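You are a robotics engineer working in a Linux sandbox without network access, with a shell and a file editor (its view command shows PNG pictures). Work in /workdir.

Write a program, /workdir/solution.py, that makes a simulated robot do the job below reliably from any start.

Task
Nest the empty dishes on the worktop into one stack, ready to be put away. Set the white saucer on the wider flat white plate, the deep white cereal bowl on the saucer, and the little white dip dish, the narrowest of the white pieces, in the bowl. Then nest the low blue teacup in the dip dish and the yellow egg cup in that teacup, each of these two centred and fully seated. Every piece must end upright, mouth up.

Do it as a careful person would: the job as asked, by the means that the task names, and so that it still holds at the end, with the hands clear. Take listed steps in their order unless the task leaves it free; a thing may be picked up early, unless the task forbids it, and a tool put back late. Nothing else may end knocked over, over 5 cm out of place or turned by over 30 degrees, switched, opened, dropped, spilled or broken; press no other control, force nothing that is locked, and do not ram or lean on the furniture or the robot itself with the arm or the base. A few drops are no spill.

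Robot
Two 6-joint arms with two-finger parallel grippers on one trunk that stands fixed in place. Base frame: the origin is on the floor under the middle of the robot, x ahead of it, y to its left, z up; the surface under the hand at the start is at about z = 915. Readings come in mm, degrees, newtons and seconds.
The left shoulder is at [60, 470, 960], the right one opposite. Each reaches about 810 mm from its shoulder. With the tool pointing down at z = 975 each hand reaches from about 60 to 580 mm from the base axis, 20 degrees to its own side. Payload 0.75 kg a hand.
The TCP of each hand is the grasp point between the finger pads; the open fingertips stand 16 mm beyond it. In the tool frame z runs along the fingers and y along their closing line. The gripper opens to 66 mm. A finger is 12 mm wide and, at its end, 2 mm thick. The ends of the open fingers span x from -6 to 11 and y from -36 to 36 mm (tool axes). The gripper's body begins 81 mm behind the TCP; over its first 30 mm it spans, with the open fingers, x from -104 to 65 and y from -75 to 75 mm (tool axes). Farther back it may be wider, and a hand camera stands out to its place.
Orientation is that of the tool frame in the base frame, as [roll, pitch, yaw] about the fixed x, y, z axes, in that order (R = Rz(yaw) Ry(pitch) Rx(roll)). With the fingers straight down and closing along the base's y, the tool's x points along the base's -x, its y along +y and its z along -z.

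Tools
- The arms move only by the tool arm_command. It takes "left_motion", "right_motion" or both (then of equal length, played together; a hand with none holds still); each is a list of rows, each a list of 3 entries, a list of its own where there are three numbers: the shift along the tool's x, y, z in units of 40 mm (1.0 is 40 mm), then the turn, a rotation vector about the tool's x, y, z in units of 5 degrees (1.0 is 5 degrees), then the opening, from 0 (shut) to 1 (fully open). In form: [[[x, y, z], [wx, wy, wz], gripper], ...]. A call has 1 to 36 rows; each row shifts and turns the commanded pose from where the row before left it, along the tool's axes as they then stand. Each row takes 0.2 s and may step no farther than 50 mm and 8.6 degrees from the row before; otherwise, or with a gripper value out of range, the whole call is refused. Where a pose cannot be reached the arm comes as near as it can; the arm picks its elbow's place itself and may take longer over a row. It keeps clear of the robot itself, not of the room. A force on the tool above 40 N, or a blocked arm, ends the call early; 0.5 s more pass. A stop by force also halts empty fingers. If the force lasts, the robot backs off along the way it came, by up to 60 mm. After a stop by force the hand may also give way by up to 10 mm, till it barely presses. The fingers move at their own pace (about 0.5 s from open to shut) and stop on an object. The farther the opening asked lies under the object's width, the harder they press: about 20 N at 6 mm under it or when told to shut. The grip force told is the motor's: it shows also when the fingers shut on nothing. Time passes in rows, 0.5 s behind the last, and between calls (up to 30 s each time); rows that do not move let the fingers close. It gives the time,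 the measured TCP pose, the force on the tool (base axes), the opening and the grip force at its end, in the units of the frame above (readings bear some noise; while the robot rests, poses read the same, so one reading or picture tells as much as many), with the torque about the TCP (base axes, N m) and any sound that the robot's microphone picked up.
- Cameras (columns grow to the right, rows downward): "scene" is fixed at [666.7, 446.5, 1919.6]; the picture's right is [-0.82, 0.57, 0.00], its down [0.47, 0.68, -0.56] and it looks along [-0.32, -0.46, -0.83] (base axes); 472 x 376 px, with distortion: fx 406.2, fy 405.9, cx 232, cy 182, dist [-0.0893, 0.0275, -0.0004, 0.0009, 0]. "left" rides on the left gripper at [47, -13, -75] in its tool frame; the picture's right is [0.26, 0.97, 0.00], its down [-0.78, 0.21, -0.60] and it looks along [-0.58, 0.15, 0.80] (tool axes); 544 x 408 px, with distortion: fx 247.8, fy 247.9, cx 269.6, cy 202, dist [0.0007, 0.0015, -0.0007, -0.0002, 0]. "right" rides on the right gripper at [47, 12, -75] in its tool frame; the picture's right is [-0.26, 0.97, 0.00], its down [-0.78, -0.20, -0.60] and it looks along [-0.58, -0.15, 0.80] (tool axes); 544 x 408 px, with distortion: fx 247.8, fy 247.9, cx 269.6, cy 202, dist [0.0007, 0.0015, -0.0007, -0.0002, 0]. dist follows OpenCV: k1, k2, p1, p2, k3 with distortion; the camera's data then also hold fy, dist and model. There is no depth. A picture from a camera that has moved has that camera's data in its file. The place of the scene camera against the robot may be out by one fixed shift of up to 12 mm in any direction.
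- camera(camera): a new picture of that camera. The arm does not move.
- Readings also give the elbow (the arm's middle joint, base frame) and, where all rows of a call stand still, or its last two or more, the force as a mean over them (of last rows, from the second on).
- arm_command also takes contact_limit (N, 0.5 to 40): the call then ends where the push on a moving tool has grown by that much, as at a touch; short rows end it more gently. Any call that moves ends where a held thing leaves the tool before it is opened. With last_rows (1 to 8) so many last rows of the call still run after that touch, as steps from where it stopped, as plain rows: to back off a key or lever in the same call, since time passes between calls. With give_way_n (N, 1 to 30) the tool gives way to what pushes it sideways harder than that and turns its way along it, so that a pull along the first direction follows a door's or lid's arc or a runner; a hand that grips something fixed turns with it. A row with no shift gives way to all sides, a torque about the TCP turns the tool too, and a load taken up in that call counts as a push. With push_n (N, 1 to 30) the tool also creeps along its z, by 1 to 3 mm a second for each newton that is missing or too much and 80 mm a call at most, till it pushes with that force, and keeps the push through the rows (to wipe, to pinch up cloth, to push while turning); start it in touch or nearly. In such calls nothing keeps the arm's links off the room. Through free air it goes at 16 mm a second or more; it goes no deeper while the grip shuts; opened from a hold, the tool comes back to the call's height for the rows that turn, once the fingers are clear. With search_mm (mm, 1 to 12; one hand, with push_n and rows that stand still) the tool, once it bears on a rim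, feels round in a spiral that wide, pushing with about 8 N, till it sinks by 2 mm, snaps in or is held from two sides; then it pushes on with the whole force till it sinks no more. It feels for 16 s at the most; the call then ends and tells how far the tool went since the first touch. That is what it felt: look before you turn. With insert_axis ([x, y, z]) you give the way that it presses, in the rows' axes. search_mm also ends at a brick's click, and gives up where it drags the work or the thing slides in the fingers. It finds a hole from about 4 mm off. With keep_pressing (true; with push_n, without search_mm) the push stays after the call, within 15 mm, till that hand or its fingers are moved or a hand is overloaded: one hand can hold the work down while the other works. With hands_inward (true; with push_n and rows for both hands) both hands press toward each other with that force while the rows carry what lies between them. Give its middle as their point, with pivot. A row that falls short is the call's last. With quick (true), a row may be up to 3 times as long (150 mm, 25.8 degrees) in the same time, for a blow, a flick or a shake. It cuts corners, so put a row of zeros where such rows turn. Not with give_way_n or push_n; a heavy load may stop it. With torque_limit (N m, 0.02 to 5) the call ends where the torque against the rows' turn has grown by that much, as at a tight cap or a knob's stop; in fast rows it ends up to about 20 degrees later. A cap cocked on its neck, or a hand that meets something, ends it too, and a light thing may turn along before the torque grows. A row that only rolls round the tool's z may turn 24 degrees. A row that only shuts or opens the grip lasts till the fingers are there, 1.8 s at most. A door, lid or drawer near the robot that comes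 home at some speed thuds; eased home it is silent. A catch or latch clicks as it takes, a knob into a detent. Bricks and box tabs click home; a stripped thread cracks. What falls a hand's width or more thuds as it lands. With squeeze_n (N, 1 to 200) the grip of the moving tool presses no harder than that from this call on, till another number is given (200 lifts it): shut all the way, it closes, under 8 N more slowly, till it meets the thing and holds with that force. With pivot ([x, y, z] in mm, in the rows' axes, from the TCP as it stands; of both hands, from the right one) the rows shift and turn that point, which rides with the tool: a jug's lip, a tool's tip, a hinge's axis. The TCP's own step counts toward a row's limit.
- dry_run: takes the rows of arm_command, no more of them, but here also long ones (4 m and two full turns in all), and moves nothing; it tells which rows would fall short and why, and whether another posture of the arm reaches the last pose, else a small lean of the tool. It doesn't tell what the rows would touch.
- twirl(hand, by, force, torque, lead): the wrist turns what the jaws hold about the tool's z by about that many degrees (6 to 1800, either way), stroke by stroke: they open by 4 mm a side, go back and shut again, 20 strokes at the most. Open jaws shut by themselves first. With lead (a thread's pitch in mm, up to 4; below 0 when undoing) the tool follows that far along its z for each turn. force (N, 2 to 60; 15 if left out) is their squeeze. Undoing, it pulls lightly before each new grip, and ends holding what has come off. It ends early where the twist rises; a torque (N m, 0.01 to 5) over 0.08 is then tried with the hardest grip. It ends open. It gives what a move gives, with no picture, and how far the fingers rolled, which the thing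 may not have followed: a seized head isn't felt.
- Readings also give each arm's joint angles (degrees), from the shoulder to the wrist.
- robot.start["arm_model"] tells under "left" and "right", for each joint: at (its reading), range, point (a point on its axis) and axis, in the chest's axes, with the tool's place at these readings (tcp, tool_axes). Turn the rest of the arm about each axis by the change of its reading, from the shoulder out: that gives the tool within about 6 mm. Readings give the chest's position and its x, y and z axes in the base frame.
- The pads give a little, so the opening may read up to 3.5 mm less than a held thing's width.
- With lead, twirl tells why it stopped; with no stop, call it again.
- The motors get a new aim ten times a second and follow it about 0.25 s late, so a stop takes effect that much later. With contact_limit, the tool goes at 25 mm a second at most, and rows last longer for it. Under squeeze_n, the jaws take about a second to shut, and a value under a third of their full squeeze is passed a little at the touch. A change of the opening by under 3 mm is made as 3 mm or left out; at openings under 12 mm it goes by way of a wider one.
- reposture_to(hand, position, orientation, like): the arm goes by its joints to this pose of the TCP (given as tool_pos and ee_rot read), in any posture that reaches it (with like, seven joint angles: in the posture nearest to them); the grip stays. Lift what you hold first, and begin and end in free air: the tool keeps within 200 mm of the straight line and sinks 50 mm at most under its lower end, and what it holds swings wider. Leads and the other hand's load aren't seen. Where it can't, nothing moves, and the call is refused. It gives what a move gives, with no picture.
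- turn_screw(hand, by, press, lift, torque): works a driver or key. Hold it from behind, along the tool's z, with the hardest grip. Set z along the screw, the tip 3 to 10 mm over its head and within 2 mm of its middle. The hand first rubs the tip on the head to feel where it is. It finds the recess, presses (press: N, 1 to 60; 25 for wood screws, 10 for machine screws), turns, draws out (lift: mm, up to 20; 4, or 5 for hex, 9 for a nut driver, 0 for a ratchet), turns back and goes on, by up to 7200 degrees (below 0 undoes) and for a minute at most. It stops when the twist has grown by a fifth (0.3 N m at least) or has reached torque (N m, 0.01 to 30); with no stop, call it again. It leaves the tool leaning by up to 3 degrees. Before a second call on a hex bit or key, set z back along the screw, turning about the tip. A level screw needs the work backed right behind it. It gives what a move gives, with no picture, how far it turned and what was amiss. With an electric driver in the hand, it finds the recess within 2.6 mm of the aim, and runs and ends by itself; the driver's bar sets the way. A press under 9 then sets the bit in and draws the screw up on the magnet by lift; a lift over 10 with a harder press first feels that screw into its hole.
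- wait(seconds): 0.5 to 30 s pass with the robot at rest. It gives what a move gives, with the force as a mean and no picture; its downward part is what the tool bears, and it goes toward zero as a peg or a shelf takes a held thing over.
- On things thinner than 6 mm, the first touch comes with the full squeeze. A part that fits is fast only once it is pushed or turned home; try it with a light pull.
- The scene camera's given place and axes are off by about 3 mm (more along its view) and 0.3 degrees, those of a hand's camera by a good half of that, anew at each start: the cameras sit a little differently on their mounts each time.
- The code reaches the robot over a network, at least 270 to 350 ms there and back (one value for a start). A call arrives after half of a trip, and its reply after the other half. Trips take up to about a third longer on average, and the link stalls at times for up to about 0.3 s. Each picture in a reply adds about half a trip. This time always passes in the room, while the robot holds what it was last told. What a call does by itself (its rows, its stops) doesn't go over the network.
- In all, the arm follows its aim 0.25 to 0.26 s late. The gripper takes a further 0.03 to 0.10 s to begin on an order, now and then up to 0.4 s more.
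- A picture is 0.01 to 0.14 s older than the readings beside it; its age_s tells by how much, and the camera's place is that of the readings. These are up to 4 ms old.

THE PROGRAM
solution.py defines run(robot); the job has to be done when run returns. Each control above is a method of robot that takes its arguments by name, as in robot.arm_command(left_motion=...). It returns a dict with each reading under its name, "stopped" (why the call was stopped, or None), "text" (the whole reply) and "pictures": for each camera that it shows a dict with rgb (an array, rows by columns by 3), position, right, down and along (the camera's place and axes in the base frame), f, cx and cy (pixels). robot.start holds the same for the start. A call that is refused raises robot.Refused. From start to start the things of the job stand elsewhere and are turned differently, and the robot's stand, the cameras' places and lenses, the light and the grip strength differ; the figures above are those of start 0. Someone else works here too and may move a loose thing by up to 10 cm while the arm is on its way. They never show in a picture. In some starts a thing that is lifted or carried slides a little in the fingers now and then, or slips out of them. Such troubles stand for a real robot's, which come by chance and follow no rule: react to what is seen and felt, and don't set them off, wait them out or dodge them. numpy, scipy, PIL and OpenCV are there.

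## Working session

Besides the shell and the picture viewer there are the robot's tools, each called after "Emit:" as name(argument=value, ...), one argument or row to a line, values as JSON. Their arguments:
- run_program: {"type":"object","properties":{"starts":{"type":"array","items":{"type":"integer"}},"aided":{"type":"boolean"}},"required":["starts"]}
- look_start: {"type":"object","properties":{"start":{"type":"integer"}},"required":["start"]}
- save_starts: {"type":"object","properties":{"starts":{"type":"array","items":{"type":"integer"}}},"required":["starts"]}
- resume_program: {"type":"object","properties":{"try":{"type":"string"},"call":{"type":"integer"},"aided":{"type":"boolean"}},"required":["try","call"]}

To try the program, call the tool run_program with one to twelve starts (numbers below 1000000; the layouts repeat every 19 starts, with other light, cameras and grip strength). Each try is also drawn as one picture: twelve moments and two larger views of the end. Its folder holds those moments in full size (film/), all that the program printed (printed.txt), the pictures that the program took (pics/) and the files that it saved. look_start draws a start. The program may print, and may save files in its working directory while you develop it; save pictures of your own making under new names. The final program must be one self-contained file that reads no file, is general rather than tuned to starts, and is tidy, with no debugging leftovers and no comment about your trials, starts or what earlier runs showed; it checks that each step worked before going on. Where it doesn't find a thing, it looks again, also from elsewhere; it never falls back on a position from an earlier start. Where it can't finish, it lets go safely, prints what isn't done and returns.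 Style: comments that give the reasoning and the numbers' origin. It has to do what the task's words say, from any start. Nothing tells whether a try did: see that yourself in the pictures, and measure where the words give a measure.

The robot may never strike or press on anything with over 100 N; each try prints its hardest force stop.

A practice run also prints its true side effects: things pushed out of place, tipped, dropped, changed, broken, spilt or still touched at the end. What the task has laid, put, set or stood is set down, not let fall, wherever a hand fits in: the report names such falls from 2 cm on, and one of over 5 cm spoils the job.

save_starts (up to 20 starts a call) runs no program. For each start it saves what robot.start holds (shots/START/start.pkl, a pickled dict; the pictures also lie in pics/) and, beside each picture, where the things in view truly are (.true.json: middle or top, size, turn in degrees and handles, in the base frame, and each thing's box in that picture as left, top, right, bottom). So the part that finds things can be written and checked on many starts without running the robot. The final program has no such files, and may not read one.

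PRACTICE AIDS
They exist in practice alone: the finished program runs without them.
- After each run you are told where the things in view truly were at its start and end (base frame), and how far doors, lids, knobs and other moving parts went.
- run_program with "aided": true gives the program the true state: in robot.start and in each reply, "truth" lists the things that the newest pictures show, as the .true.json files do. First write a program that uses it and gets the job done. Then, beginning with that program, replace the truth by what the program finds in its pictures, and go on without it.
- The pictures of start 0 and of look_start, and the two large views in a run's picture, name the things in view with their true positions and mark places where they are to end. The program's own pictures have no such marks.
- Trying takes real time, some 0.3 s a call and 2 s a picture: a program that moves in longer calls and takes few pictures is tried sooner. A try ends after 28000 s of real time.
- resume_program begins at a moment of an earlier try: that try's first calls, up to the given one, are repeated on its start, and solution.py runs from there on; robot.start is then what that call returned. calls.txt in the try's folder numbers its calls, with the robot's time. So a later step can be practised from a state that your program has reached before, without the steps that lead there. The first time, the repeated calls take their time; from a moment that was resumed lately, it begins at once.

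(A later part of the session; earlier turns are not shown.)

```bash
        offsets, strength = steps[best[1]] + 0.25 * np.clip(fraction, -1, 1), strength[best]
        rates = ((self.project(points + 0.1 * np.eye(3)[:, None]) - pixels) * normals).sum(2).T / 0.1
        borne_out = (strength * np.exp(-(offsets / 1.2) ** 2)).sum()
        return points, rates, offsets, strength, (borne_out, weights.max(1).sum(), expected)

'''+s[b:]
s=s.replace('loop @ turn(UP * bearing).T','loop @ about(UP, bearing).T')
s=s.rstrip('\n')+'''


@dataclass(frozen=True)
class Sighting:
    """Dishes that stand together, and the pictures that show them.

    The dishes are the datum: it is the cameras that are moved to fit, and each dish only within its doubt.
    """
    views: list
    dishes: list

    @property
    def rating(self):
        """How well the pictures bear out the dishes; each counts by how much of it is in sight."""
        return sum(d.match * d.seen for d in self.dishes) / max(sum(d.seen for d in self.dishes), 0.4)

    def sure(self, least=0.7):
        """Whether the group is there, and above all its last dish."""
        last = self.dishes[-1]
        return self.rating > least and last.match > least - 0.1 and last.seen > 0.2

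    def shifted(self, v):
        return Sighting([view.shifted(v) for view in self.views], [dish.stepped(v) for dish in self.dishes])

    def stepped(self, steps):
        views = [view.moved(shifted(turned_about(view.pivot, [*step[3:], 0]), step[:3]))
                 for view, step in zip(self.views, steps)]
        return Sighting(views, [d.stepped(step[:3], step[3:]) for d, step in zip(self.dishes, steps[len(views):])])

    def fitted(self, widest=5):
        """Cameras and dishes, fitted to the edges by robust least squares within an ever narrower band."""
        def motion(points, rates, pivot):
            return np.c_[rates, np.radians(np.cross(points - pivot, rates))[:, :2]]

        prior = inv(block_diag(*(thing.doubt for thing in self.views + self.dishes)))
        x = np.zeros(len(prior))
        for reach in (*np.geomspace(widest, 2, int(widest / 2) + 3), 2, 2):
            now, rows, tallies = self.stepped(x.reshape(-1, 5)), [], np.zeros((len(self.dishes), 3))
            for (v, view), (i, dish) in product(enumerate(now.views), enumerate(now.dishes)):
                points, rates, offsets, strength, tally = view.measure(dish, now.dishes, reach)
                J = np.zeros((len(points), len(x) // 5, 5))
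                J[:, v], J[:, len(now.views) + i] = -motion(points, rates, view.pivot), motion(points, rates, dish.top)
                rows.append((J.reshape(-1, len(x)), offsets, strength))
                tallies[i] += tally
            J, offsets, strength = (np.concatenate(r) for r in zip(*rows))
            step = np.zeros(len(x))
            for _ in range(4):
                # Neighbouring points err together, so each counts as less sure than it is.
                w = strength / (1 + ((offsets - J @ step) / (0.3 * reach)) ** 2) / (0.8 * reach) ** 2
                step = np.linalg.solve(J.T @ (J * w[:, None]) + prior, J.T @ (w * offsets) - prior @ x)
            x += step
        now = self.stepped(x.reshape(-1, 5))
        return Sighting(now.views, [replace(d, match=borne_out / max(visible, 10) / d.shape.usual,
                                            seen=visible / max(expected, 1))
                                    for d, (borne_out, visible, expected) in zip(now.dishes, tallies)])


def best_of(sightings):
    return max(sightings, key=lambda sighting: sighting.rating)


def locate(view, dishes, half):
    """Find a group of dishes within `half` mm of where it is thought to be, then each doubtful one in it."""
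    firm = [d for d in dishes if d.spread < 6]
    shifts = view.search(firm, half, half, (-8, 0, 8) if 15 < half < 60 else (0,), dishes, 3 if half > 15 else 1)
    found = best_of(Sighting([view.shifted(-shift)], dishes).fitted() for shift in shifts)
    for i, dish in reversed(list(enumerate(dishes))):
        if dish.spread > 2:
            shifts = found.views[0].search([dish], *[4 * dish.spread] * 2, (0,), found.dishes, 1 + int(dish.spread / 5))
            others = (replace(found, dishes=[*found.dishes[:i], dish.stepped(shift), *found.dishes[i + 1:]])
                      for shift in shifts if length(dish.top + shift - found.dishes[i].top) > 2)
            found = best_of([found, *(other.fitted(4) for other in others)])
    return found


'''
s=s.replace('evidence.append(self.scan(there, patch, [*there, *company]))','evidence.append(self.scan(there, patch, [*there, *(d for d in company if d not in dishes)]))')
open('/workdir/src/b_vision.py','w').write(s)
E
cat > src/c_arm.py <<'E'
# ---------------------------------------------------------------- the arms

UPPER_ARM, FOREARM, HAND = 305.9, 300.0, 200.0  # between the axes in arm_model
CRANK = 11.31    # the upper arm leans this far forward when the shoulder reads zero
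LONGEST = 603.0  # from shoulder to wrist, with the elbow still bent by 11 degrees
FULL_OPENING = 66.0
TIPS = np.array([0, 0, 16.0])                            # the fingertips in the tool frame
FLANGE = np.array([[0, 0, 1], [0, 1, 0], [-1, 0, 0.0]])  # tool axes when all wrist joints read zero
DOWNWARD = np.diag([-1.0, 1, -1])                        # tool axes with the fingers straight down
# The joints' ranges in arm_model, less a margin, and short of the stretched elbow and the straight
# wrist, where the arm loses a freedom.  Work is planned well inside, to leave room for corrections.
END_STOPS = np.array([[-170, -100, 20, -170, 8, -170], [170, 67, 175, 170, 124, 170]])
PLANNED = np.array([[-140, -90, 37, -140, 18, -158], [140, 62, 168, 140, 120, 158]])
# A joint moves only once its command leads it by about this much, and gravity adds to the lead.
# Both are taken from commands against readings, the friction a quarter short so as not to overshoot.
FRICTION = np.array([0.1, 0.75, 0.45, 0.1, 0.2, 0.1])
SAG = np.array([[-1, -3, -2.5, -2, -2, -2], [1, 1, 1.5, 2, 2, 2]])
# Spheres (x, y, z, radius) in the tool frame.  A finger, as measured in the other hand's pictures,
# with y from its inner face; then from the given spans the rail, the camera, the motor and the wrist.
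FINGER = np.array([(0, 1, 13, 3), (0, 4, 0, 7), (7, 9, -20, 9), (-7, 9, -20, 9), (13, 13, -45, 13), (-13, 13, -45, 13)])
BODY = np.array([(0, y, -96, 17) for y in (-60, -30, 0, 30, 60)]
                + [(48, 0, -85, 18), (-45, 0, -115, 25), (-78, 0, -112, 28), (0, 0, -135, 35), (0, 0, -195, 42)])


def strain(postures):
    """How awkward postures are: zero when easy, infinite outside the planned ranges."""
    margins = np.minimum(postures - PLANNED[0], PLANNED[1] - postures) / [20, 15, 20, 40, 20, 30]
    return np.where((margins < 0).any(-1), np.inf, (np.maximum(1 - margins, 0) ** 2).sum(-1))


def subdivided(postures, step):
    """The way through these postures, with no joint turning by more than a step at a time."""
    parts = [np.linspace(a, b, int(abs(b - a).max() / step) + 2)[1:] for a, b in zip(postures, postures[1:])]
    return np.vstack([postures[0], *parts])


def carried(poses, spheres):
    """Spheres of the tool frame, in the base frame at each of these poses."""
    centres = spheres[:, :3] @ poses[..., :3, :3].swapaxes(-1, -2) + poses[..., None, :3, 3]
    return np.concatenate([centres, np.broadcast_to(spheres[:, 3:], (*centres.shape[:-1], 1))], -1)


def apart(spheres, others):
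    """The least distance of each set of spheres from these others."""
    return (length(spheres[..., None, :3] - others[:, :3]) - spheres[..., 3:] - others[:, 3]).min((-1, -2))


class Arm:
    """One arm.  Its methods deal in true postures and poses, as far as the hand's camera has shown them."""

    def __init__(self, robot, side):
        self.robot, self.side, self.reply = robot, side, robot.start
        self.shoulder = np.add(robot.start["chest position"], robot.start["arm_model"][side]["point"][1])
        self.rest = self.joints(frame(DOWNWARD, self.shoulder + [190, 0, 215]))  # high over the top's edge
        self.mount = inv(self.reading) @ View(robot.start["pictures"][side]).pose
        self.offsets = np.zeros(6)  # of the true joint angles from their readings
        self.doubt = np.diag([1.5, 1.5, 1.5, 2.5, 1.5, 2.5]) ** 2  # gives the told 2 to 6 degrees at the hand
        self.command = None         # the posture that the next row starts from, where that is known
        self.play = np.zeros(6)     # the part of each joint's lead that friction takes
        self.opening = FULL_OPENING
        self.load = None            # the held dish, in the tool frame

    @property
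    def reading(self):
        R = Rotation.from_euler("xyz", self.reply[self.side + "_ee_rot"], degrees=True).as_matrix()
        return frame(R, self.reply[self.side + "_tool_pos"])

    @property
    def posture(self):
        return self.joints(self.reading) + self.offsets

    @property
    def pose(self):
        return self.tool(self.posture)

    @property
    def width(self):
        return self.reply[self.side + "_grip_width"]

    def chain(self, postures):
        """Where elbow and wrist are in these postures, and the tool's poses."""
        q = np.moveaxis(postures, -1, 0)
        R = about(UP, q[0])
        elbow = self.shoulder + R @ about(Y_AXIS, q[1] + CRANK) @ UP * UPPER_ARM
        R = R @ about(Y_AXIS, q[1] + q[2] - 90)
        wrist = elbow + R @ X_AXIS * FOREARM
        R = R @ about(X_AXIS, q[3]) @ about(Y_AXIS, q[4]) @ about(X_AXIS, q[5]) @ FLANGE
        return elbow, wrist, frame(R, wrist + R @ UP * HAND)

    def tool(self, postures):
        return self.chain(postures)[2]

    def joints(self, poses):
        """The elbow-up postures that put the tool at these poses, or stretch the arm toward them."""
        way = poses[..., :3, 3] - HAND * poses[..., :3, 2] - self.shoulder
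        span = np.clip(length(way), 60, LONGEST)
        at_shoulder, at_elbow = np.degrees(np.arccos([
            (UPPER_ARM ** 2 + span ** 2 - FOREARM ** 2) / (2 * UPPER_ARM * span),
            (UPPER_ARM ** 2 + FOREARM ** 2 - span ** 2) / (2 * UPPER_ARM * FOREARM)]))
        yaw = heading(way)
        shoulder = np.degrees(np.arccos(unit(way)[..., 2])) - at_shoulder - CRANK
        elbow = 180 - at_elbow + CRANK
        W = about(Y_AXIS, 90 - shoulder - elbow) @ about(UP, -yaw) @ poses[..., :3, :3] @ FLANGE.T
        wrist = (np.arctan2(W[..., 1, 0], -W[..., 2, 0]), np.arccos(np.clip(W[..., 0, 0], -1, 1)),
                 np.arctan2(W[..., 0, 1], W[..., 0, 2]))
        return np.stack([yaw, shoulder, elbow, *np.degrees(wrist)], -1)

    def nudged(self, postures, shifts):
        """The postures that shift the tool like this, as far as the joints allow."""
        change = wrap(self.joints(shifted(self.tool(postures), shifts)) - postures)
        return np.clip(postures + change, *(END_STOPS + [[2], [-2]]))

    def spheres(self, postures, opening=FULL_OPENING, load=None):
        """The load, the fingers, the gripper's body and the arm in these postures, as spheres."""
        elbow, wrist, poses = self.chain(postures)
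        finger = FINGER + [0, opening / 2, 0, 0]
        hand = np.vstack([*([load.skin()] if load else []), finger, finger * [1, -1, 1, 1], BODY])
        links = np.stack([(self.shoulder + elbow) / 2, *np.linspace(elbow, wrist, 5)[:-1]], -2)
        return np.concatenate([carried(poses, hand), np.insert(links, 3, 45, -1)], -2)

    def send(self, commands=()):
        """Command these postures, a row or more to each; with none, only the fingers move."""
        if self.command is None:  # rows are steps, so the pose that they start from has to be pinned
            self.command, self.play = self.joints(self.reading), np.zeros(6)
            self.robot.reposture_to(hand=self.side, position=self.reply[self.side + "_tool_pos"],
                                    orientation=self.reply[self.side + "_ee_rot"],
                                    like=self.reply[self.side + "_joint angles"])
        postures = subdivided([self.command, *(commands if len(commands) else [self.command])], 4)
        poses = self.tool(postures)
        rows = []
        for step in inv(poses[:-1]) @ poses[1:]:
            shift, twist = step[:3, 3], turn_vector(step)
            count = int(max(length(shift) / 45, length(twist) / 8)) + 1
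            for i in range(count):
                rows.append([(shift @ turn(twist * i / count) / count / 40).tolist(), (twist / count / 5).tolist(),
                             self.opening / FULL_OPENING])
        self.command = None
        for first in range(0, len(rows), 36):
            self.reply = self.robot.arm_command(**{self.side + "_motion": rows[first:first + 36]})
            short = [key for key in self.reply if key.startswith(self.side + " hand")]
            if self.reply["stopped"] or short:
                raise Setback(self.reply["stopped"] or short[0])
        self.command = postures[-1]

    def follow(self, postures):
        """Pass through these postures, leading each joint by what gravity and friction take from it.

        The lead is bounded, so a hand that is held up presses only lightly.
        """
        if self.command is None:
            self.send()
        sag = np.clip(self.command - self.joints(self.reading) - self.play, *SAG)
        commands = []
        for before, q in zip([self.posture, *postures], postures):
            self.play = np.clip(self.play + 6 * (q - before), -FRICTION, FRICTION)
            commands.append(np.clip(q - self.offsets + sag + self.play, *END_STOPS))
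        self.send(commands)

    def open_to(self, opening, steps=1):
        for between in np.linspace(self.opening, opening, steps + 1)[1:]:
            self.opening = float(between)
            self.send()

    def reach(self, goal, within=1.0, tries=5, step=8):
        """Go straight to a pose, adding again and again what the soft joints leave; returns what is left."""
        for tried in range(tries + 1):
            pose = self.pose
            way, twist = goal[:3, 3] - pose[:3, 3], turn_vector(goal @ inv(pose))
            if max(length(way), length(twist)) < within or tried == tries:
                return length(way)
            shares = np.linspace(0, 1, int(max(length(way) / step, length(twist) / 3)) + 2)[1:, None]
            postures = self.joints(frame(turn(twist * shares) @ pose[:3, :3], pose[:3, 3] + way * shares))
            self.follow(self.posture + wrap(postures - self.posture))

    def picture(self, doubt, scale=1.0):
        """A new picture, placed where the camera is believed to be."""
        self.reply = self.robot.camera(camera=self.side)
        view = View(self.reply["pictures"][self.side], scale)
        view.pose, view.pivot, view.doubt = self.pose @ self.mount, self.pose[:3, 3], doubt
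        return view

    def learn(self, view, spot):
        """Revise the joints' offsets by a picture that has been fitted to a dish at this spot.

        This is a step of a Kalman filter.  Height and tilt against the worktop are taken as seen.  Across
        it the dish is known only roughly; returns the shift that takes it to where this hand finds it.
        """
        def miss(posture):
            M = self.tool(posture) @ self.mount @ inv(view.pose)
            return np.r_[apply(M, spot) - spot, swing(UP, M[:3, 2])[:2]]

        posture = self.posture
        now = miss(posture)
        J = np.array([miss(posture + nudge) - now for nudge in np.eye(6)]).T
        self.doubt = self.doubt + np.eye(6) * 0.4 ** 2  # what changes with posture and load
        noise = doubt_of(8 if length(now[:2]) < 35 else 1000, 0.1, 0.02)
        gain = self.doubt @ J.T @ inv(J @ self.doubt @ J.T + noise)
        self.offsets, self.doubt = self.offsets - gain @ now, self.doubt - gain @ J @ self.doubt
        return miss(self.posture)[:3] * FLAT


E
cat > src/d_plan.py <<'E'
# ---------------------------------------------------------------- planning

HEADROOM = 30              # kept on every way: the joints sag by up to 1 cm, and the readings err by as much
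STANDOFF = 45              # the fingers come and go from this far out, which is clear of every rim
OVERVIEW = 110             # from this far back the hand's camera has the whole of a dish between the fingers
CLUTTER_TOP = TABLE + 285  # over the tallest things at the back, kettle and bottles
MIDDLE, HALF_DEPTH, HALF_WIDTH = np.array([520, 80, TABLE]), 340, 780  # the part of the top within reach
BEARINGS = np.arange(0, 360, 15)


def lack(room, wanted):
    """The cost of having less room than is wanted."""
    return (np.maximum(wanted - room, 0) / 12) ** 2


def height(spheres):
    return (spheres[..., 2] - spheres[..., 3]).min(-1) - TABLE


@dataclass(frozen=True)
class Hold:
    """A way for an arm to hold a dish; being round, the dish offers it at any bearing of its rim."""
    arm: Arm
    shape: Shape
    pitch: float
    side: int

    def on(self, dish, bearing, standoff=0):
        """The tool's pose on the dish, or this far out along the fingers' way."""
        grip = self.shape.grip
        outward, _, along_wall = about(Y_AXIS, grip.lean).T
        y, z = self.side * outward, -along_wall
        R = np.c_[np.cross(y, z), y, z] @ about(Y_AXIS, self.pitch)
        # Pitched fingers turn about the TCP, which keeps what touches the wall evenly about the bearing.
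        place = [grip.tips[0], 0, grip.tips[1]] + along_wall * (R @ TIPS @ z)
        place += about(Y_AXIS, grip.slope) @ UP * standoff
        return dish.pose @ frame(about(UP, bearing), np.zeros(3)) @ frame(R, place)

    def facing(self, dish, bearing, distance):
        """The pose on the dish, drawn back along the fingers so that the camera has it in view."""
        return self.on(dish, bearing) @ frame(np.eye(3), [10, 0, -distance])

    @property
    def load(self):
        """The dish as it is expected to hang, in the tool frame."""
        dish = Dish(self.shape, np.zeros(3))
        pose = self.on(dish, 0)
        return dish.moved(inv(pose) @ turned_about(apply(pose, TIPS), Y_AXIS * -self.shape.grip.sag))


@dataclass(frozen=True)
class Move:
    """The plan for carrying a dish: where its foot passes, at which bearing it is held there, and where it ends."""
    cost: float
    hold: Hold
    feet: np.ndarray
    bearings: np.ndarray
    spot: np.ndarray  # on the bare worktop; None for the stack

    @property
    def postures(self):
        return self.hold.arm.joints(shifted(self.hold.on(Dish(self.hold.shape, np.zeros(3)), self.bearings), self.feet))


class Worktop:
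    """What is known to stand where, and the room that this leaves."""

    def __init__(self, arms):
        self.arms = arms
        self.loose = {}   # the dishes that are not yet part of the stack, by shape
        self.stack = []   # plate first
        self.places = []  # each dish that a hand has seen, wherever it stood
        self.handle = 0   # the bearing of the teacup's handle

    @property
    def seat(self):
        """Where the next dish's foot is to stand."""
        return self.stack[-1].foot * FLAT + UP * (TABLE + sum(d.shape.floor for d in self.stack))

    def seated(self, doubt):
        """The stack with each dish standing upright on the floor of the last, under where its rim was seen."""
        levels = TABLE + np.cumsum([0] + [d.shape.floor for d in self.stack])
        return [Dish(d.shape, d.top * FLAT + UP * z, doubt=ON_TABLE if d.shape is PLATE else doubt)
                for d, z in zip(self.stack, levels)]

    def fault(self, index):
        """How badly a dish of the stack sits, as a share of what is allowed: off centre, too high or tilted."""
        dish, under = self.stack[index], self.stack[index - 1]
        x, y, z = apply(inv(under.pose), dish.middle)
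        high = z - dish.shape.height / 2 - under.shape.floor
        return max(np.hypot(x, y) / dish.shape.leeway, high / 4, dish.tilt / 6)

    def on_stack(self, dish):
        return bool(self.stack) and length((dish.foot - self.stack[0].foot)[:2]) < PLATE.radius + dish.shape.wall[0][0]

    def group(self, shape):
        """The dish as last seen, after those that it stands on or in."""
        if shape is PLATE:
            return self.seated(IN_STACK) or [Dish(PLATE, MIDDLE)]
        dish = self.loose.get(shape, Dish(shape, MIDDLE))
        return [*self.seated(NUDGED), dish] if dish.spread > 2 else [dish]

    def record(self, group, sure=True):
        """Note where a group of dishes has been seen."""
        self.places += group[:1] * sure
        if group[0].shape is PLATE:
            count = max(len(self.stack), 1)
            self.stack, group = group[:count], group[count:]
        self.loose.update({dish.shape: dish for dish in group})

    def has_room_for(self, group):
        """Whether that is on the top, and no other dish is known to stand there, which would then be what was seen."""
        dish, shapes = group[0], [d.shape for d in group]
        return (abs(dish.foot - MIDDLE)[:2] < [HALF_DEPTH, HALF_WIDTH]).all() and all(
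            length((other.foot - dish.foot)[:2]) > 0.6 * (other.shape.radius + dish.shape.radius)
            for other in (*self.stack, *self.loose.values()) if other.shape not in shapes)

    def cylinders(self, ignored):
        """Tops and radii of upright cylinders round the dishes and the arms' bases."""
        cylinders = [(d.top, d.shape.extent) for d in (*self.stack, *self.loose.values()) if d.shape not in ignored]
        return [np.array(c) for c in zip(*cylinders, *((arm.shoulder + UP * 30, 80) for arm in self.arms))]

    def gap(self, spheres, ignored=()):
        tops, radii = self.cylinders(ignored)
        out, over = length(spheres[..., None, :2] - tops[:, :2]) - radii, spheres[..., None, 2] - tops[:, 2]
        distance = np.where((out > 0) & (over > 0), np.hypot(out, over), np.maximum(out, over))
        return (distance - spheres[..., 3:]).min((-1, -2))

    def overhang(self, spheres):
        """How far the spheres reach back among the tub, rack and other things that are not modelled.

        Sure to be free is only the front of the top and a wedge that opens from each dish toward the robot.
        """
        x, y, z, radius = np.moveaxis(spheres, -1, 0)
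        free = np.full(x.shape, 380.0)
        for dish in self.places:
            aside = np.maximum(abs(y - dish.foot[1]) - max(dish.shape.radius, 45), 0)
            free = np.maximum(free, dish.foot[0] + max(dish.shape.radius + 12, 55) - 1.5 * aside)
        return np.where(z - radius < CLUTTER_TOP, x + radius - free, -100).max(-1)

    def trouble(self, arm, poses, opening=FULL_OPENING, ignored=()):
        """The cost of poses: strain, and being near dishes, the clutter or, with the gripper's body, the worktop."""
        postures = arm.joints(poses)
        cost = strain(postures)
        spheres = arm.spheres(postures[cost < np.inf], opening)
        cost[cost < np.inf] += (lack(self.gap(spheres, ignored), HEADROOM) + lack(-self.overhang(spheres), 10)
                                + 2 * lack(height(spheres[:, 2 * len(FINGER):]), HEADROOM))
        return cost

    def route(self, hold, dish, spot):
        """The easiest move with this hold, or None.

        The dish goes level, low and straight, and is turned about its own axis on the way as the joints
        need it: the cheapest chain of bearings is found by dynamic programming.
        """
        arm, shape, opening = hold.arm, hold.shape, hold.shape.grip.approach
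        goal, origin = Dish(shape, self.seat if spot is None else spot), Dish(shape, np.zeros(3))
        ends = []
        for end in (dish, goal):
            ignored = [shape] + [d.shape for d in self.stack if self.on_stack(end)]
            poses = np.array([hold.on(end, BEARINGS, standoff) for standoff in (0, STANDOFF)])
            # Short reaches sag least, and a wrist near its middle is ready for the next turn.
            postures = arm.joints(poses[0])
            ends.append(self.trouble(arm, poses, opening, ignored).max(0)
                        + (length(arm.chain(postures)[1] - arm.shoulder) / 700) ** 4 + (postures[:, 5] / 200) ** 2)
            if ends[-1].min() == np.inf:
                return None
        ends[0] += np.minimum(self.trouble(arm, hold.facing(dish, BEARINGS, OVERVIEW), ignored=[shape]), 20) / 2
        if shape.handle:  # the fingers keep away from it
            ends[0][abs(wrap(BEARINGS - self.handle)) < 50] = np.inf
        feet = np.linspace(dish.foot, goal.foot, 13)
        tops, radii = self.cylinders([shape])
        ramps = tops[:, 2] - np.maximum(length(feet[:, None, :2] - tops[:, :2]) - radii - shape.extent - HEADROOM, 0)
        feet[:, 2] = np.maximum(ramps.max(1), TABLE) + HEADROOM - hold.load.moved(hold.on(origin, 0)).lowest
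        table = self.trouble(arm, shifted(hold.on(origin, BEARINGS), feet[:, None]), 0, [shape])
        table[1:-1] *= 0.1
        cost, choices = ends[0] + table[0] / 2, []
        for row in table[1:]:
            options = np.array([np.roll(cost, step) + 0.04 * abs(step) for step in (-1, 0, 1)])
            choices.append(options.argmin(0) - 1)
            cost = options.min(0) + row
        cost += ends[1]
        chain = [cost.argmin()]
        for steps in reversed(choices):
            chain.insert(0, (chain[0] - steps[chain[0]]) % len(BEARINGS))
        # The camera is off the fingers' plane, and sees more of a leaning wall from its inner side.
        extra = (hold.pitch / 36) ** 2 + (hold.side * arm.mount[1, 3] > 0) * shape.grip.lean / 30
        return Move(cost.min() + extra, hold, feet, BEARINGS[chain], spot) if cost.min() < np.inf else None

    def plan(self, dish, spot=None):
        """The easiest move that takes the dish to the stack or a spot, or None."""
        most = dish.shape.grip.pitch[spot is not None and not self.on_stack(dish)]
        pitches = {0, most, -most, *range(12, most, 12), *range(-12, -most, -12)}
        moves = [self.route(Hold(arm, dish.shape, pitch, side), dish, spot)
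                 for arm, pitch, side in product(self.arms, pitches, (1, -1))]
        return min(filter(None, moves), key=lambda move: move.cost, default=None)

    def relay(self, dish, view):
        """The move to a bare spot from which the dish is easy to bring to the stack, or None."""
        def stretch(ends, limit):
            return min(sum(max((length(end - arm.shoulder) - 420) / (limit - 420), 0) ** 3 for end in ends)
                       for arm in self.arms)

        spots = []
        for spot in MIDDLE + grid(220, 600, 30):
            skin = Dish(dish.shape, spot).skin()
            if self.gap(skin) > HEADROOM and self.overhang(skin) < 0 and view.bare(spot, dish.shape.extent + 25):
                spots.append(spot)
        # A first rating by distance alone: a slanting hand reaches about 740 mm, a steep one 620.
        spots.sort(key=lambda spot: stretch((dish.foot, spot), 740) + stretch((spot, self.seat), 620)
                   + length(spot - dish.foot) / 2000)
        pairs = [(self.plan(dish, spot), self.plan(Dish(dish.shape, spot))) for spot in spots[:20:2]]
        return min(filter(all, pairs), key=lambda pair: pair[0].cost + pair[1].cost, default=[None])[0]

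    def vantage(self, arm, dishes, distance, earlier=()):
        """Cost and posture for looking at dishes from about this far, and from another side than earlier views."""
        other, = (a for a in self.arms if a is not arm)
        obstacle = other.spheres(other.posture if other.load else other.rest, other.opening)
        target = np.mean([d.top for d in dishes[-2:]], axis=0)
        yaw, pitch, stretch = np.array(list(product(range(-90, 91, 15), range(-10, 31, 10), (1, 1.2, 1.45, 1.8)))).T
        R = about(UP, heading(target - arm.shoulder) + yaw) @ about(Y_AXIS, -pitch) @ DOWNWARD
        rays = R @ arm.mount[:3, :3] @ unit(np.array([0.02, -0.08, 1]))  # these pass between the open fingers
        eyes = target - distance * stretch[:, None] * rays
        poses = frame(R, eyes - R @ arm.mount[:3, 3])
        postures = arm.joints(poses)
        spheres = arm.spheres(postures)
        cost = self.trouble(arm, poses) + (yaw / 90) ** 2 + (pitch / 30) ** 2 + 4 * (stretch - 1)
        cost += lack(height(spheres), 90) + lack(apart(spheres, obstacle), 80)
        for view in earlier:
            cost += lack(np.degrees(np.arccos(np.clip(rays @ unit(target - view.eye), -1, 1))), 40)
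        # The other hand should hide little of the rim, there and lower down.
        rims = np.vstack([circle(dishes[-1].shape.radius, 0, 12) + top for top in (dishes[-1].top, target)])
        lines, centres = unit(rims - eyes[:, None]), obstacle[:, :3] - eyes[:, None]
        misses = length(np.cross(lines[:, :, None], centres[:, None])) - obstacle[:, 3]
        cost += 6 * (misses.min(2) < 5).mean(1)
        for i in np.argsort(cost)[:np.isfinite(cost).sum()]:
            way = subdivided([arm.posture, postures[i], arm.rest], 4)
            if not other.load or apart(arm.spheres(way), obstacle).min() > 45:
                return cost[i], postures[i]
        return np.inf, None

    def clear_way(self, arm, postures):
        """The way through these postures, drawn back from the clutter and raised over the dishes as far as needed."""
        def body(way):
            return arm.spheres(way, arm.opening, arm.load)

        def ramped(needs):
            # Each need holds for 2 cm to either side and then eases off at 45 degrees.
            return (needs - np.maximum(abs(marks[:, None] - marks) - 20, 0)).max(1).clip(0)

        way = subdivided([arm.posture, *postures], 2.5 if arm.load else 3.5)
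        marks = np.r_[0, np.cumsum(length(np.diff(body(way)[..., :3], axis=0)).mean(1))]
        pulls = np.minimum(ramped(self.overhang(body(way))), 1.5 * np.minimum(marks, marks[-1] - marks))
        way = arm.nudged(way, np.outer(-pulls, X_AXIS))
        rises = np.arange(0, 151, 6)
        spheres = body(arm.nudged(way[:, None], np.outer(rises, UP)))
        clear = np.minimum(np.minimum(self.gap(spheres), height(spheres)), HEADROOM - 4)
        way = arm.nudged(way, np.outer(ramped(rises[clear.argmax(1)]), UP))
        return [*way, postures[-1]]


E
cat > src/e_job.py <<'E'
# ---------------------------------------------------------------- the job

# How far a hand's camera may be from where it is thought to be, against the dishes that it sees.
AFTER_TRAVEL = doubt_of(30, 6, 2.5)
AFTER_STEP = doubt_of(3, 2.5, 1)
UNMOVED = doubt_of(0.5, 0.3, 0.1)


def moved_to(dishes, spot):
    return [d.stepped((spot - dishes[0].foot) * FLAT) for d in dishes]


class Job:
    def __init__(self, robot):
        self.robot = robot
        self.arms = [Arm(robot, side) for side in ("left", "right")]
        self.top = Worktop(self.arms)
        self.move = None             # the move in progress
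        self.placings = Counter()    # how often each shape has been set on the stack

    # ------------------------------------------------------------ moving

    def travel(self, arm, postures):
        """Take a hand and its load through these postures; an idle arm gets out of the way first."""
        self.park(other for other in self.arms if other is not arm)
        arm.follow(self.top.clear_way(arm, postures))

    def park(self, arms):
        for arm in arms:
            if not arm.load and abs(arm.posture - arm.rest).max() > 8:
                arm.follow(self.top.clear_way(arm, [arm.rest]))

    # ------------------------------------------------------------ finding

    def look(self, arm, dishes, halves, earlier=(), doubt=AFTER_TRAVEL, scale=1.0, least=0.7):
        """Find dishes that stand together in a new hand picture, searching ever wider; None if they are not in it."""
        view = arm.picture(doubt, scale)
        for half in halves:
            found = locate(view, dishes, half)
            if earlier:
                found = Sighting([*earlier, *found.views], found.dishes).fitted(4)
            if found.sure(least) and self.top.has_room_for(found.shifted((view.eye - found.views[-1].eye) * FLAT).dishes):
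                return found.shifted(arm.learn(found.views[-1], found.dishes[0].foot))
        return None

    def examine(self, dishes, arms, distance, earlier=(), halves=(40, 140), tries=1):
        """Go and look at dishes where they are thought to be, with the handiest of these arms."""
        tried = list(earlier)
        for _ in range(tries):
            _, posture, arm = min(((*self.top.vantage(a, dishes, distance, tried), a) for a in arms), key=lambda v: v[0])
            if posture is None:
                break
            self.travel(arm, [posture])
            found = self.look(arm, dishes, halves, earlier)
            if found:
                return found
            tried.append(View(arm.reply["pictures"][arm.side]))
            distance *= 1.15
        return None

    def scene(self):
        self.park(self.arms)
        return View(self.robot.camera(camera="scene")["pictures"]["scene"])

    def guesses(self, view, dishes):
        """Where on the whole top the scene camera may show these dishes, likeliest first."""
        dishes = moved_to(dishes, MIDDLE)
        fits = [Sighting([view.shifted(-shift)], dishes).fitted(3)
                for shift in view.search(dishes, HALF_DEPTH, HALF_WIDTH, count=6)]
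        fits.sort(key=lambda fit: -sum(d.match * np.sqrt(d.seen) for d in fit.dishes))
        return list(filter(self.top.has_room_for, (f.shifted((view.eye - f.views[0].eye) * FLAT).dishes for f in fits)))

    def search(self, dishes):
        """Find dishes afresh: by the scene camera's guesses, then by going over the top with the hands."""
        for guess in self.guesses(self.scene(), dishes)[:3]:
            found = self.examine(guess, self.arms, 300)
            if found:
                return found
        for spot in sorted(MIDDLE + grid(100, 750, 240) - [40, 0, 0], key=lambda spot: spot[1]):
            found = self.examine(moved_to(dishes, spot), self.arms, 400, halves=(260,))
            if found:
                return found
        raise Lost(f"the {dishes[-1].shape.name} is nowhere to be seen")

    def note(self, found):
        self.top.record(found.dishes)
        if found.dishes[-1].shape.handle:
            self.top.handle = found.views[-1].handle_bearing(found.dishes[-1])

    def find(self, shape, distance=250):
        """Look closely for a dish where it was last seen, also from other sides; failing that, everywhere."""
        group = self.top.group(shape)
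        self.note(self.examine(group, self.arms, distance, tries=3) or self.search(group))

    def inspect(self, shape, first=None):
        """Measure a dish in the stack from two sides, since one view cannot tell too high from too near."""
        group = self.top.group(shape)
        found = first or self.examine(group, self.arms, 280, tries=3)
        found = found and self.examine(found.dishes, self.arms, 230, found.views, tries=3)
        if found:
            self.note(found)
        return found

    def survey(self):
        """Find all the dishes before anything is carried among them."""
        view = self.scene()
        # The cups go first: their colour makes them sure, and the dip dish has the teacup's rim.
        for shape in (TEACUP, EGG_CUP, PLATE, BOWL, SAUCER, DIP_DISH):
            for guess in self.guesses(view, [Dish(shape, MIDDLE)])[:1]:
                self.top.record(guess, sure=False)
        for shape in sorted(ORDER, key=lambda shape: -self.top.group(shape)[0].foot[1]):
            self.find(shape, 280)

    # ------------------------------------------------------------ handling

    def pick(self, move):
        """Pinch the dish, guided by the hand's own camera, and lift it."""
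        hold, bearing, top = move.hold, move.bearings[0], self.top
        arm, shape = hold.arm, hold.shape
        dish = top.loose[shape]
        self.travel(arm, [arm.joints(hold.facing(dish, bearing, OVERVIEW))])
        found = self.look(arm, self.firm(shape), (25,))
        if found:
            top.record(found.dishes)
            arm.reach(hold.facing(found.dishes[-1], bearing, STANDOFF), within=4, tries=2)
            found = self.look(arm, self.firm(shape), (6,), doubt=AFTER_STEP, scale=0.6, least=0.55)
        if not found:
            raise Setback(f"the {shape.name} is not where it was")
        top.record(found.dishes)
        dish = found.dishes[-1]
        arm.opening = shape.grip.approach
        arm.reach(hold.on(dish, bearing, 34), within=2)
        arm.reach(hold.on(dish, bearing, 8), within=2, tries=1)
        if arm.reach(hold.on(dish, bearing), within=1.2, tries=4) > 4:
            raise Setback(f"the fingers do not get down on the {shape.name}")
        arm.open_to(0)
        if arm.width < (35 if shape is EGG_CUP else 0.5):
            raise Setback(f"the fingers have missed the {shape.name}")
        arm.load = hold.load
        del top.loose[shape]
        arm.reach(shifted(arm.pose, UP * (move.feet[0, 2] - dish.foot[2])), within=6, tries=2, step=5)

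    def firm(self, shape):
        return [replace(d, doubt=IN_STACK) if d.spread > 2 else d for d in self.top.group(shape)]

    def poised(self, hold, bearing, seat, height=0):
        """The tool pose that has the load, as it sits in the fingers, this high over its seat."""
        def levelled(pose, part=np.eye(3)):
            return turned_about(apply(pose, TIPS), part @ swing(hold.arm.load.moved(pose).axis, UP)) @ pose

        pose = hold.on(Dish(hold.shape, seat), bearing)
        outward = about(UP, bearing) @ X_AXIS
        # A dish that hangs is levelled only sideways, since the fingers have no room to lean any further.
        pose = levelled(pose, np.outer(outward, outward)) if hold.shape.grip.sag else levelled(pose)
        # The saucer turns level about the fingertips as it is set down; the others tip down when let go.
        ending = hold.arm.load.moved(levelled(pose) if hold.shape is SAUCER else pose)
        lowest = hold.arm.load.moved(pose).lowest if height else ending.lowest
        return shifted(pose, seat + UP * height - [*ending.foot[:2], lowest])

    def let_go(self, hold, bearing):
        """Open the fingers and draw them out along the dish's wall."""
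        arm, dish = hold.arm, Dish(hold.shape, MIDDLE)
        arm.load = None
        arm.open_to(max(hold.shape.grip.release, arm.opening), 2)
        way_out = (hold.on(dish, bearing, STANDOFF) - hold.on(dish, bearing))[:3, 3]
        arm.reach(shifted(arm.pose, way_out), within=10, tries=2, step=5)
        arm.opening = FULL_OPENING

    def stand(self, hold, bearing, spot):
        """Set the load down on a spot by the readings alone, 2 mm low so that it does not fall."""
        hold.arm.reach(self.poised(hold, bearing, spot, 10), within=2, tries=3)
        hold.arm.reach(self.poised(hold, bearing, spot - 2 * UP), within=2, tries=1, step=3)
        self.top.loose[hold.shape] = Dish(hold.shape, spot)
        self.let_go(hold, bearing)

    def adopt(self, arm, found):
        """Take over the load's tilt as the watching hand saw it; returns by how much the two hands differ."""
        self.top.record(found.dishes[:-1])
        pose, seen = arm.pose, found.dishes[-1]
        load = arm.load.moved(pose)
        load = load.moved(turned_about(apply(pose, TIPS), swing(load.axis, seen.axis)))
        arm.load = load.moved(inv(pose))
        return load.top - seen.top

    def nest(self, hold, bearing):
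        """Lower the load into the stack, step by step under the other hand's eye; returns its last sighting."""
        arm, shape, top = hold.arm, hold.shape, self.top
        watcher, = (other for other in self.arms if other is not arm)
        load = replace(arm.load.moved(arm.pose), doubt=CARRIED)
        found = self.examine([*top.seated(IN_STACK), load], [watcher], 320, halves=(40,), tries=3)
        if not found:
            raise Setback(f"the {shape.name} does not show over the stack")
        # A second side settles the distance, which one picture gives only by the dish's size.
        dishes = [*found.dishes[:-1], replace(found.dishes[-1], doubt=ASKEW)]
        found = self.examine(dishes, [watcher], 320, found.views, (25,), tries=2)
        if not found:
            raise Setback(f"the {shape.name} does not show from a second side")
        offset, vantage = self.adopt(arm, found), found.views[-1]

        def watch(dishes):
            view = watcher.picture(UNMOVED)
            view.pose, view.pivot = vantage.pose, vantage.pivot
            return locate(view, dishes, 0)

        rim = max(d.top[2] for d in top.stack) - top.seat[2]
        for level in sorted({rim + 8, min(rim + 8, 28), 6}, reverse=True):
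            for _ in range(3):
                arm.reach(self.poised(hold, bearing, top.seat + offset, level), within=1.2, tries=3, step=6)
                load = arm.load.moved(arm.pose).stepped(-offset)
                # Along the line of sight the readings are trusted more than the picture.
                ray = np.r_[unit(load.top - vantage.eye), 0, 0]
                found = watch([*top.seated(IN_STACK), replace(load, doubt=doubt_of(3, 3, 2) - 8.5 * np.outer(ray, ray))])
                if found.sure():
                    offset = self.adopt(arm, found)
                elif level > rim:
                    raise Setback(f"the {shape.name} no longer shows over the stack")
                if length((self.poised(hold, bearing, top.seat + offset, level) - arm.pose)[:2, 3]) < 1.8:
                    break
        arm.reach(self.poised(hold, bearing, top.seat + offset), within=2, tries=1 + (shape is SAUCER), step=3)
        top.loose[shape] = Dish(shape, top.seat, doubt=ASKEW)
        self.let_go(hold, bearing)
        found = watch(top.group(shape))
        return found if found.sure() else None

    def carry(self, shape, aside=False):
        """Take a loose dish to the stack, or else to a bare spot on the way there."""
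        top = self.top
        move = None if aside else top.plan(top.loose[shape])
        move = self.move = move or top.relay(top.loose[shape], self.scene())
        if not move:
            raise Lost(f"no arm can bring the {shape.name} to the stack")
        self.pick(move)
        self.travel(move.hold.arm, move.postures)
        if move.spot is None:
            first = self.nest(move.hold, move.bearings[-1])
            self.placings[shape] += 1
            if not self.inspect(shape, first):
                raise Setback(f"the {shape.name} does not show in the stack")
            top.stack.append(top.loose.pop(shape))
        else:
            self.stand(move.hold, move.bearings[-1], move.spot)
            self.find(shape)
        self.move = None

    def step(self):
        """Do what comes next: take up again what does not sit, else add the next dish.  False when all is done."""
        top = self.top
        # A dish gets more leeway once others stand in it, or when it has been set down twice.
        faulty = [i for i in range(1, len(top.stack))
                  if top.fault(i) > (1 if i == len(top.stack) - 1 and self.placings[ORDER[i]] < 2 else 1.7)]
        if faulty:
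            print(f"The {ORDER[faulty[0]].name} does not sit well.")
            if self.placings[ORDER[faulty[0]]] > 2:
                raise Lost("it does not sit")
            dish = top.stack.pop()
            top.loose[dish.shape] = dish
            self.carry(dish.shape, aside=faulty[0] < len(top.stack))
        elif len(top.stack) < len(ORDER):
            self.carry(ORDER[len(top.stack)])
        else:
            return False
        return True

    def recover(self, setback):
        move, top = self.move, self.top
        hold = move.hold
        arm, shape = hold.arm, hold.shape
        if arm.load and "left the tool" in str(setback):
            top.loose[shape] = Dish(shape, arm.load.moved(arm.pose).foot * FLAT + UP * TABLE)
            arm.load = None
        if arm.load:
            raise Lost("holding")
        self.let_go(hold, move.bearings[0])
        self.find(shape)

    def work(self):
        self.survey()
        setbacks = 0
        while True:
            try:
                if not self.step():
                    break
            except Setback as setback:
                print("Trying again:", setback)
                setbacks += 1
                if setbacks > 5:
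                    raise Lost("too many")
                self.recover(setback)
        self.park(self.arms)


def run(robot):
    Job(robot).work()
E
cat > dev/block_dev.py <<'E'


# ======== development only
import pickle,sys,time,traceback
NAME={'plate':'side plate','bowl':'cereal bowl'}
np.set_printoptions(precision=1,suppress=True,linewidth=200)
def true_mid(t,sh):
    c=np.array(t['centre'],float)
    if t['name']=='teacup':
        a=np.radians(t['yaw']); c[:2]-=13*np.array([np.cos(a),np.sin(a)])
    return c
def box_mid(d):
    rings=((d.shape.ring,(22,0)) if d.shape is EGG_CUP else ())+d.shape.wall
    p=apply(d.pose,np.vstack([circle(r,z) for r,z in rings])); return (p.min(0)+p.max(0))/2
class Spy:
    def __init__(s,robot): s.r=robot; s.Refused=robot.Refused; s.start=robot.start; s.truth={}; s.n=0; s.log=[]; s.last=robot.start; s.take(robot.start); s.f=open('trace.txt','w')
    def take(s,rep):
        for t in rep.get('truth',[]) or []: s.truth[t['name']]=t
    def p(s,*a): print(*a,file=s.f,flush=True)
    def __getattr__(s,name):
        def call(**k):
            rep=getattr(s.r,name)(**k); s.n+=1; s.take(rep)
            if 'left_tool_pos' in rep: s.last=rep
            odd=[l for l in rep.get('text','').split('\n') if not l.startswith(('left_','right_','chest','clock','left joints','right joints','truth')) and 'pics/' not in l and l.strip()]
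            if odd and name!='camera': s.p('   !!',s.n,' | '.join(odd)[:260])
            return rep
        return call
    def t(s,sh): return s.truth.get(NAME.get(sh.name,sh.name))
    def ts(s,sh):
        t=s.t(sh); return f"{true_mid(t,sh)}t{t.get('tilt')}" if t else '?'
def pack(d): return dict(name=d.shape.name,foot=d.foot,axis=d.axis,doubt=d.doubt,match=d.match,seen=d.seen)
def packv(v): return dict(n=v.picture.get('n'),pose=v.pose,pivot=v.pivot,doubt=v.doubt,scale=v.scale)
SPY=[]; PICS={}; JL=[]
def show(found,tag,given=None,half=None):
    R=SPY[0]; view=found.views[-1]; D=found.dishes; d=D[-1]
    im=view.picture['rgb'][:,:,::-1].copy()
    for x in D:
        for u in (view.project(view.edges(x,D,6*view.scale)[0])+.5)/view.scale-.5: cv2.circle(im,tuple(np.rint(u).astype(int).tolist()),1,(0,0,255) if x is d else (0,160,0),-1)
    cv2.imwrite(f'fit{R.n:03d}_{d.shape.name[:3]}.jpg',im)
    R.log.append(dict(n=R.n,tag=tag,views=[packv(v) for v in found.views],found=[pack(x) for x in D],truth=dict(R.truth),half=half,given=given and (packv(given[0]),[pack(x) for x in given[1]])))
    s=f"  {R.n} {tag} {d.shape.name[:3]} "+' '.join(f'{x.match:.2f}/{x.seen:.1f}' for x in D)+f" t{d.tilt:.1f}"
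    if len(D)==1:
        off=(given[0].eye-view.eye)*FLAT if given else 0
        s+=f" est{(box_mid(d)+off)[:2]} true{R.ts(d.shape)}"
    else:
        rel=box_mid(d)-box_mid(D[-2]); s+=f" rel{rel}"
        if R.t(d.shape) and R.t(D[-2].shape): s+=f" err{rel-true_mid(R.t(d.shape),d.shape)+true_mid(R.t(D[-2].shape),D[-2].shape)} T{R.t(d.shape).get('tilt')}"
    R.p(s)
_locate=locate
def locate(view,dishes,half):
    found=_locate(view,dishes,half); f=sys._getframe(1)
    show(found,f.f_code.co_name[:5] if f.f_code.co_name!='look' else f.f_back.f_code.co_name[:4],(view,dishes),half); return found
_fitted=Sighting.fitted
def fitted(self,widest=5):
    found=_fitted(self,widest)
    if len(self.views)>1: show(found,'BOTH')
    return found
Sighting.fitted=fitted
_picture=Arm.picture
def picture(self,*a,**k):
    v=_picture(self,*a,**k); v.picture['n']=SPY[0].n; PICS[SPY[0].n]=v.picture; return v
Arm.picture=picture
def state(job):
    R=SPY[0]; return ' '.join(f'{sh.name[:3]}{R.ts(sh)}' for sh in ORDER[max(len(job.top.stack)-2,0):len(job.top.stack)+1])
JOB=[]
_open=Arm.open_to
def open_to(self,opening,steps=1):
    R=SPY[0]
    if opening: R.p('  ',R.n,'seat w',self.width,state(JOB[0]))
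    _open(self,opening,steps); R.p('  ',R.n,'open' if opening else 'shut','w',self.width,state(JOB[0]) if opening else R.ts(JOB[0].move.hold.shape))
Arm.open_to=open_to
_let_go=Job.let_go
def let_go(self,*a): _let_go(self,*a); SPY[0].p('  ',SPY[0].n,'out',state(self))
Job.let_go=let_go
_pick=Job.pick
def pick(self,m):
    SPY[0].p('PLAN',SPY[0].n,m.hold.shape.name,m.hold.arm.side,'pitch',m.hold.pitch,'side',m.hold.side,'bearings',m.bearings[0],m.bearings[-1],'cost %.1f'%m.cost,m.spot,'handle',self.top.handle)
    _pick(self,m); SPY[0].p('  ',SPY[0].n,'lifted w',m.hold.arm.width,SPY[0].ts(m.hold.shape))
Job.pick=pick
_step=Job.step
def step(self):
    SPY[0].p('STACK',' '.join(f'{self.top.fault(i):.2f}' for i in range(1,len(self.top.stack))),'|',' '.join(SPY[0].ts(d.shape) for d in self.top.stack)); return _step(self)
Job.step=step
_follow=Arm.follow
def follow(self,postures):
    q0=self.posture; p0=self.play.copy()
    _follow(self,postures)
    JL.append(dict(n=self.robot.n,side=self.side,cmd=self.command,q=self.joints(self.reading),goal=postures[-1]-self.offsets,q0=q0-self.offsets,play0=p0,play=self.play.copy(),load=self.load.shape.name if self.load else None,rows=len(postures),dp=(self.tool(postures[-1])-self.pose)[:3,3],offsets=self.offsets,fn=sys._getframe(1).f_code.co_name))
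Arm.follow=follow
_init=Job.__init__
def init(self,robot): _init(self,robot); JOB.append(self)
Job.__init__=init
_run=run
def run(robot):
    R=Spy(robot); SPY.append(R); t0=time.time()
    import builtins
    globals()['print']=lambda *a,**k:(builtins.print(*a,**k), None if 'file' in k else builtins.print('##',R.n,*a,file=R.f,flush=True))
    try: _run(R)
    except Exception as e:
        R.p(traceback.format_exc()[-900:]); builtins.print('ENDED',repr(e))
    finally:
        R.p('calls',R.n,'real',round(time.time()-t0),'cpu',round(time.process_time()))
        for p in PICS.values(): p['rgb']=cv2.imencode('.png',p['rgb'])[1]
        pickle.dump((R.log,PICS),open('log.pkl','wb')); pickle.dump(JL,open('joints.pkl','wb'))
E
cat > dev/tplan.py <<'E'
from load import *
for s in map(int,sys.argv[1:]) if len(sys.argv)>1 else range(19):
    r=start(s); job=Job(r); top=job.top; th=layout(s); t0=time.time()
    for sh,n in zip(ORDER,N):
        top.record([Dish(sh,np.r_[axis_of(th[n])[:2],TABLE])])
    top.handle=th['teacup']['yaw']; view=View(r.start['pictures']['scene']); line=f'{s:2d}'
    for sh in ORDER[1:]:
        m=top.plan(top.loose[sh])
        if not m:
            m=top.relay(top.loose[sh],view)
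            if not m: line+=' NONE'; break
            line+=f' ({m.hold.arm.side[0]}{m.hold.pitch} {m.cost:.1f})'; top.record([Dish(sh,m.spot)]); m=top.plan(top.loose[sh])
        arm=m.hold.arm; q=m.postures; arm.reply=dict(arm.reply); P=arm.tool(q[-1])
        arm.reply[arm.side+'_tool_pos']=P[:3,3]; arm.reply[arm.side+'_ee_rot']=Rotation.from_matrix(P[:3,:3]).as_euler('xyz',degrees=True)
        arm.load=m.hold.load; arm.opening=0; top.loose.pop(sh)
        w,=[a for a in job.arms if a is not arm]; P=w.tool(w.rest); w.reply=dict(w.reply); w.opening=66
        w.reply[w.side+'_tool_pos']=P[:3,3]; w.reply[w.side+'_ee_rot']=Rotation.from_matrix(P[:3,:3]).as_euler('xyz',degrees=True)
        D=[*top.stack,arm.load.moved(arm.pose)]
        c1,p1=top.vantage(w,D,320); v=copy(view); v.pose=w.tool(p1)@w.mount; c2,p2=top.vantage(w,D,320,[v]); e2=(w.tool(p2)@w.mount)[:3,3]
        T=D[-1].top; ang=length(swing(unit(v.eye-T),unit(e2-T)))
        line+=f' |{arm.side[0]}{m.hold.pitch} {m.bearings[0]}>{m.bearings[-1]} {m.cost:.1f} w{c1:.0f},{c2:.0f} {ang:.0f}'
        arm.load=None; top.stack.append(Dish(sh,top.seat))
    print(line,f'{time.time()-t0:.0f}s')
E
dev/build.sh dev/block_dev.py; cd dev; python3 tplan.py
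```

```text
1407 solution.py
 0 |l0 180>150 2.5 w0,1 37 |r0 225>255 0.3 w0,2 41 |r-12 270>285 0.6 w1,2 40 NONE 1s
 1 |l0 120>105 1.4 w0,1 46 |r0 210>255 0.7 w0,1 47 |r-24 270>300 1.1 w0,1 37 |l-24 135>75 1.2 w1,2 39 (r-60 4.3) |r-36 330>330 1.4 w2,3 38 3s
 2 |l0 195>165 2.4 w0,2 34 |r0 255>255 0.4 w1,1 39 |r-24 240>285 1.1 w1,2 37 |l-36 105>60 1.7 w1,1 39 (r-48 3.3) |r-24 120>135 1.3 w2,3 40 3s
 3 |l0 120>105 0.7 w1,1 49 |r-12 255>255 0.7 w1,1 38 NONE 1s
 4 |l0 135>105 0.7 w1,1 49 |r0 240>240 0.6 w1,2 41 NONE 1s
 5 |l0 105>90 0.6 w0,1 37 |r-12 285>285 0.7 w0,1 44 NONE 1s
 6 |r0 240>285 2.1 w0,1 44 |r0 240>255 0.5 w1,1 36 |r-24 240>285 1.2 w1,2 42 |l-24 210>180 1.6 w1,3 42 (r-66 6.4) |r-36 135>135 1.4 w2,3 40 3s
 7 |l0 150>105 1.9 w0,1 37 |r0 255>255 0.3 w1,2 41 |r-12 150>150 0.8 w3,3 41 NONE 1s
 8 |l0 135>120 2.0 w0,1 35 |r0 255>255 0.4 w1,2 42 |r-24 240>285 1.2 w1,3 27 NONE 1s
 9 |r0 210>180 2.6 w2,5 27 |r0 240>240 0.3 w1,4 28 |r-12 135>135 0.9 w3,7 27 NONE 1s
10 |r0 270>300 1.7 w1,1 37 |r0 255>255 0.3 w1,1 38 |r-12 285>285 0.6 w1,2 42 |l-36 105>60 2.1 w1,1 40 |r-36 105>135 1.5 w2,3 43 1s
11 |r0 270>270 1.1 w0,2 41 |r0 240>255 0.4 w1,2 41 |r-12 150>180 1.1 w2,3 39 |l-36 255>195 5.4 w1,3 42 |r-36 285>300 1.8 w3,4 40 1s
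12 |l0 180>135 3.7 w0,2 45 |r0 240>240 0.4 w1,4 28 |r-24 240>270 1.3 w2,5 27 NONE 1s
13 |l0 105>105 1.0 w0,1 35 |r0 225>255 0.7 w0,1 39 |r-24 150>180 1.7 w2,2 37 |l-24 225>210 1.1 w2,3 43 |l-36 240>225 2.2 w2,3 42 1s
14 |l0 135>90 1.2 w0,1 37 |r0 225>255 0.5 w1,1 38 |r-12 150>165 0.9 w2,3 68 |l-36 105>60 1.8 w1,1 40 (r-48 3.4) |r-24 315>315 0.8 w2,2 42 3s
15 |l0 120>90 0.6 w0,1 37 |r0 225>255 0.6 w0,1 39 |r-24 270>300 1.8 w1,1 38 |l-12 195>195 1.0 w2,3 57 (r-66 19.2) |r-36 90>150 1.6 w2,3 38 2s
16 |l0 135>90 0.7 w0,1 37 |r0 270>270 0.5 w0,1 39 |r-24 240>300 1.3 w1,1 35 |l-24 210>210 1.4 w2,3 43 (r-60 5.2) |r-36 135>135 1.5 w2,3 40 2s
17 |l0 195>180 2.3 w1,4 28 |l-36 75>90 3.0 w1,3 43 NONE 0sTraceback (most recent call last):
  File "/workdir/dev/tplan.py", line 19, in <module>
    c1,p1=top.vantage(w,D,320); v=copy(view); v.pose=w.tool(p1)@w.mount; c2,p2=top.vantage(w,D,320,[v]); e2=(w.tool(p2)@w.mount)[:3,3]
                                                     ~~~~~~^^^^
  File "<string>", line 639, in tool
  File "<string>", line 630, in chain
    source = normalize_axis_tuple(source, a.ndim, 'source')
    axis = tuple(normalize_axis_index(ax, ndim, argname) for ax in axis)
    axis = tuple(normalize_axis_index(ax, ndim, argname) for ax in axis)
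                 ~~~~~~~~~~~~~~~~~~~~^^^^^^^^^^^^^^^^^^^
numpy.exceptions.AxisError: source: axis -1 is out of bounds for array of dimension 0
```

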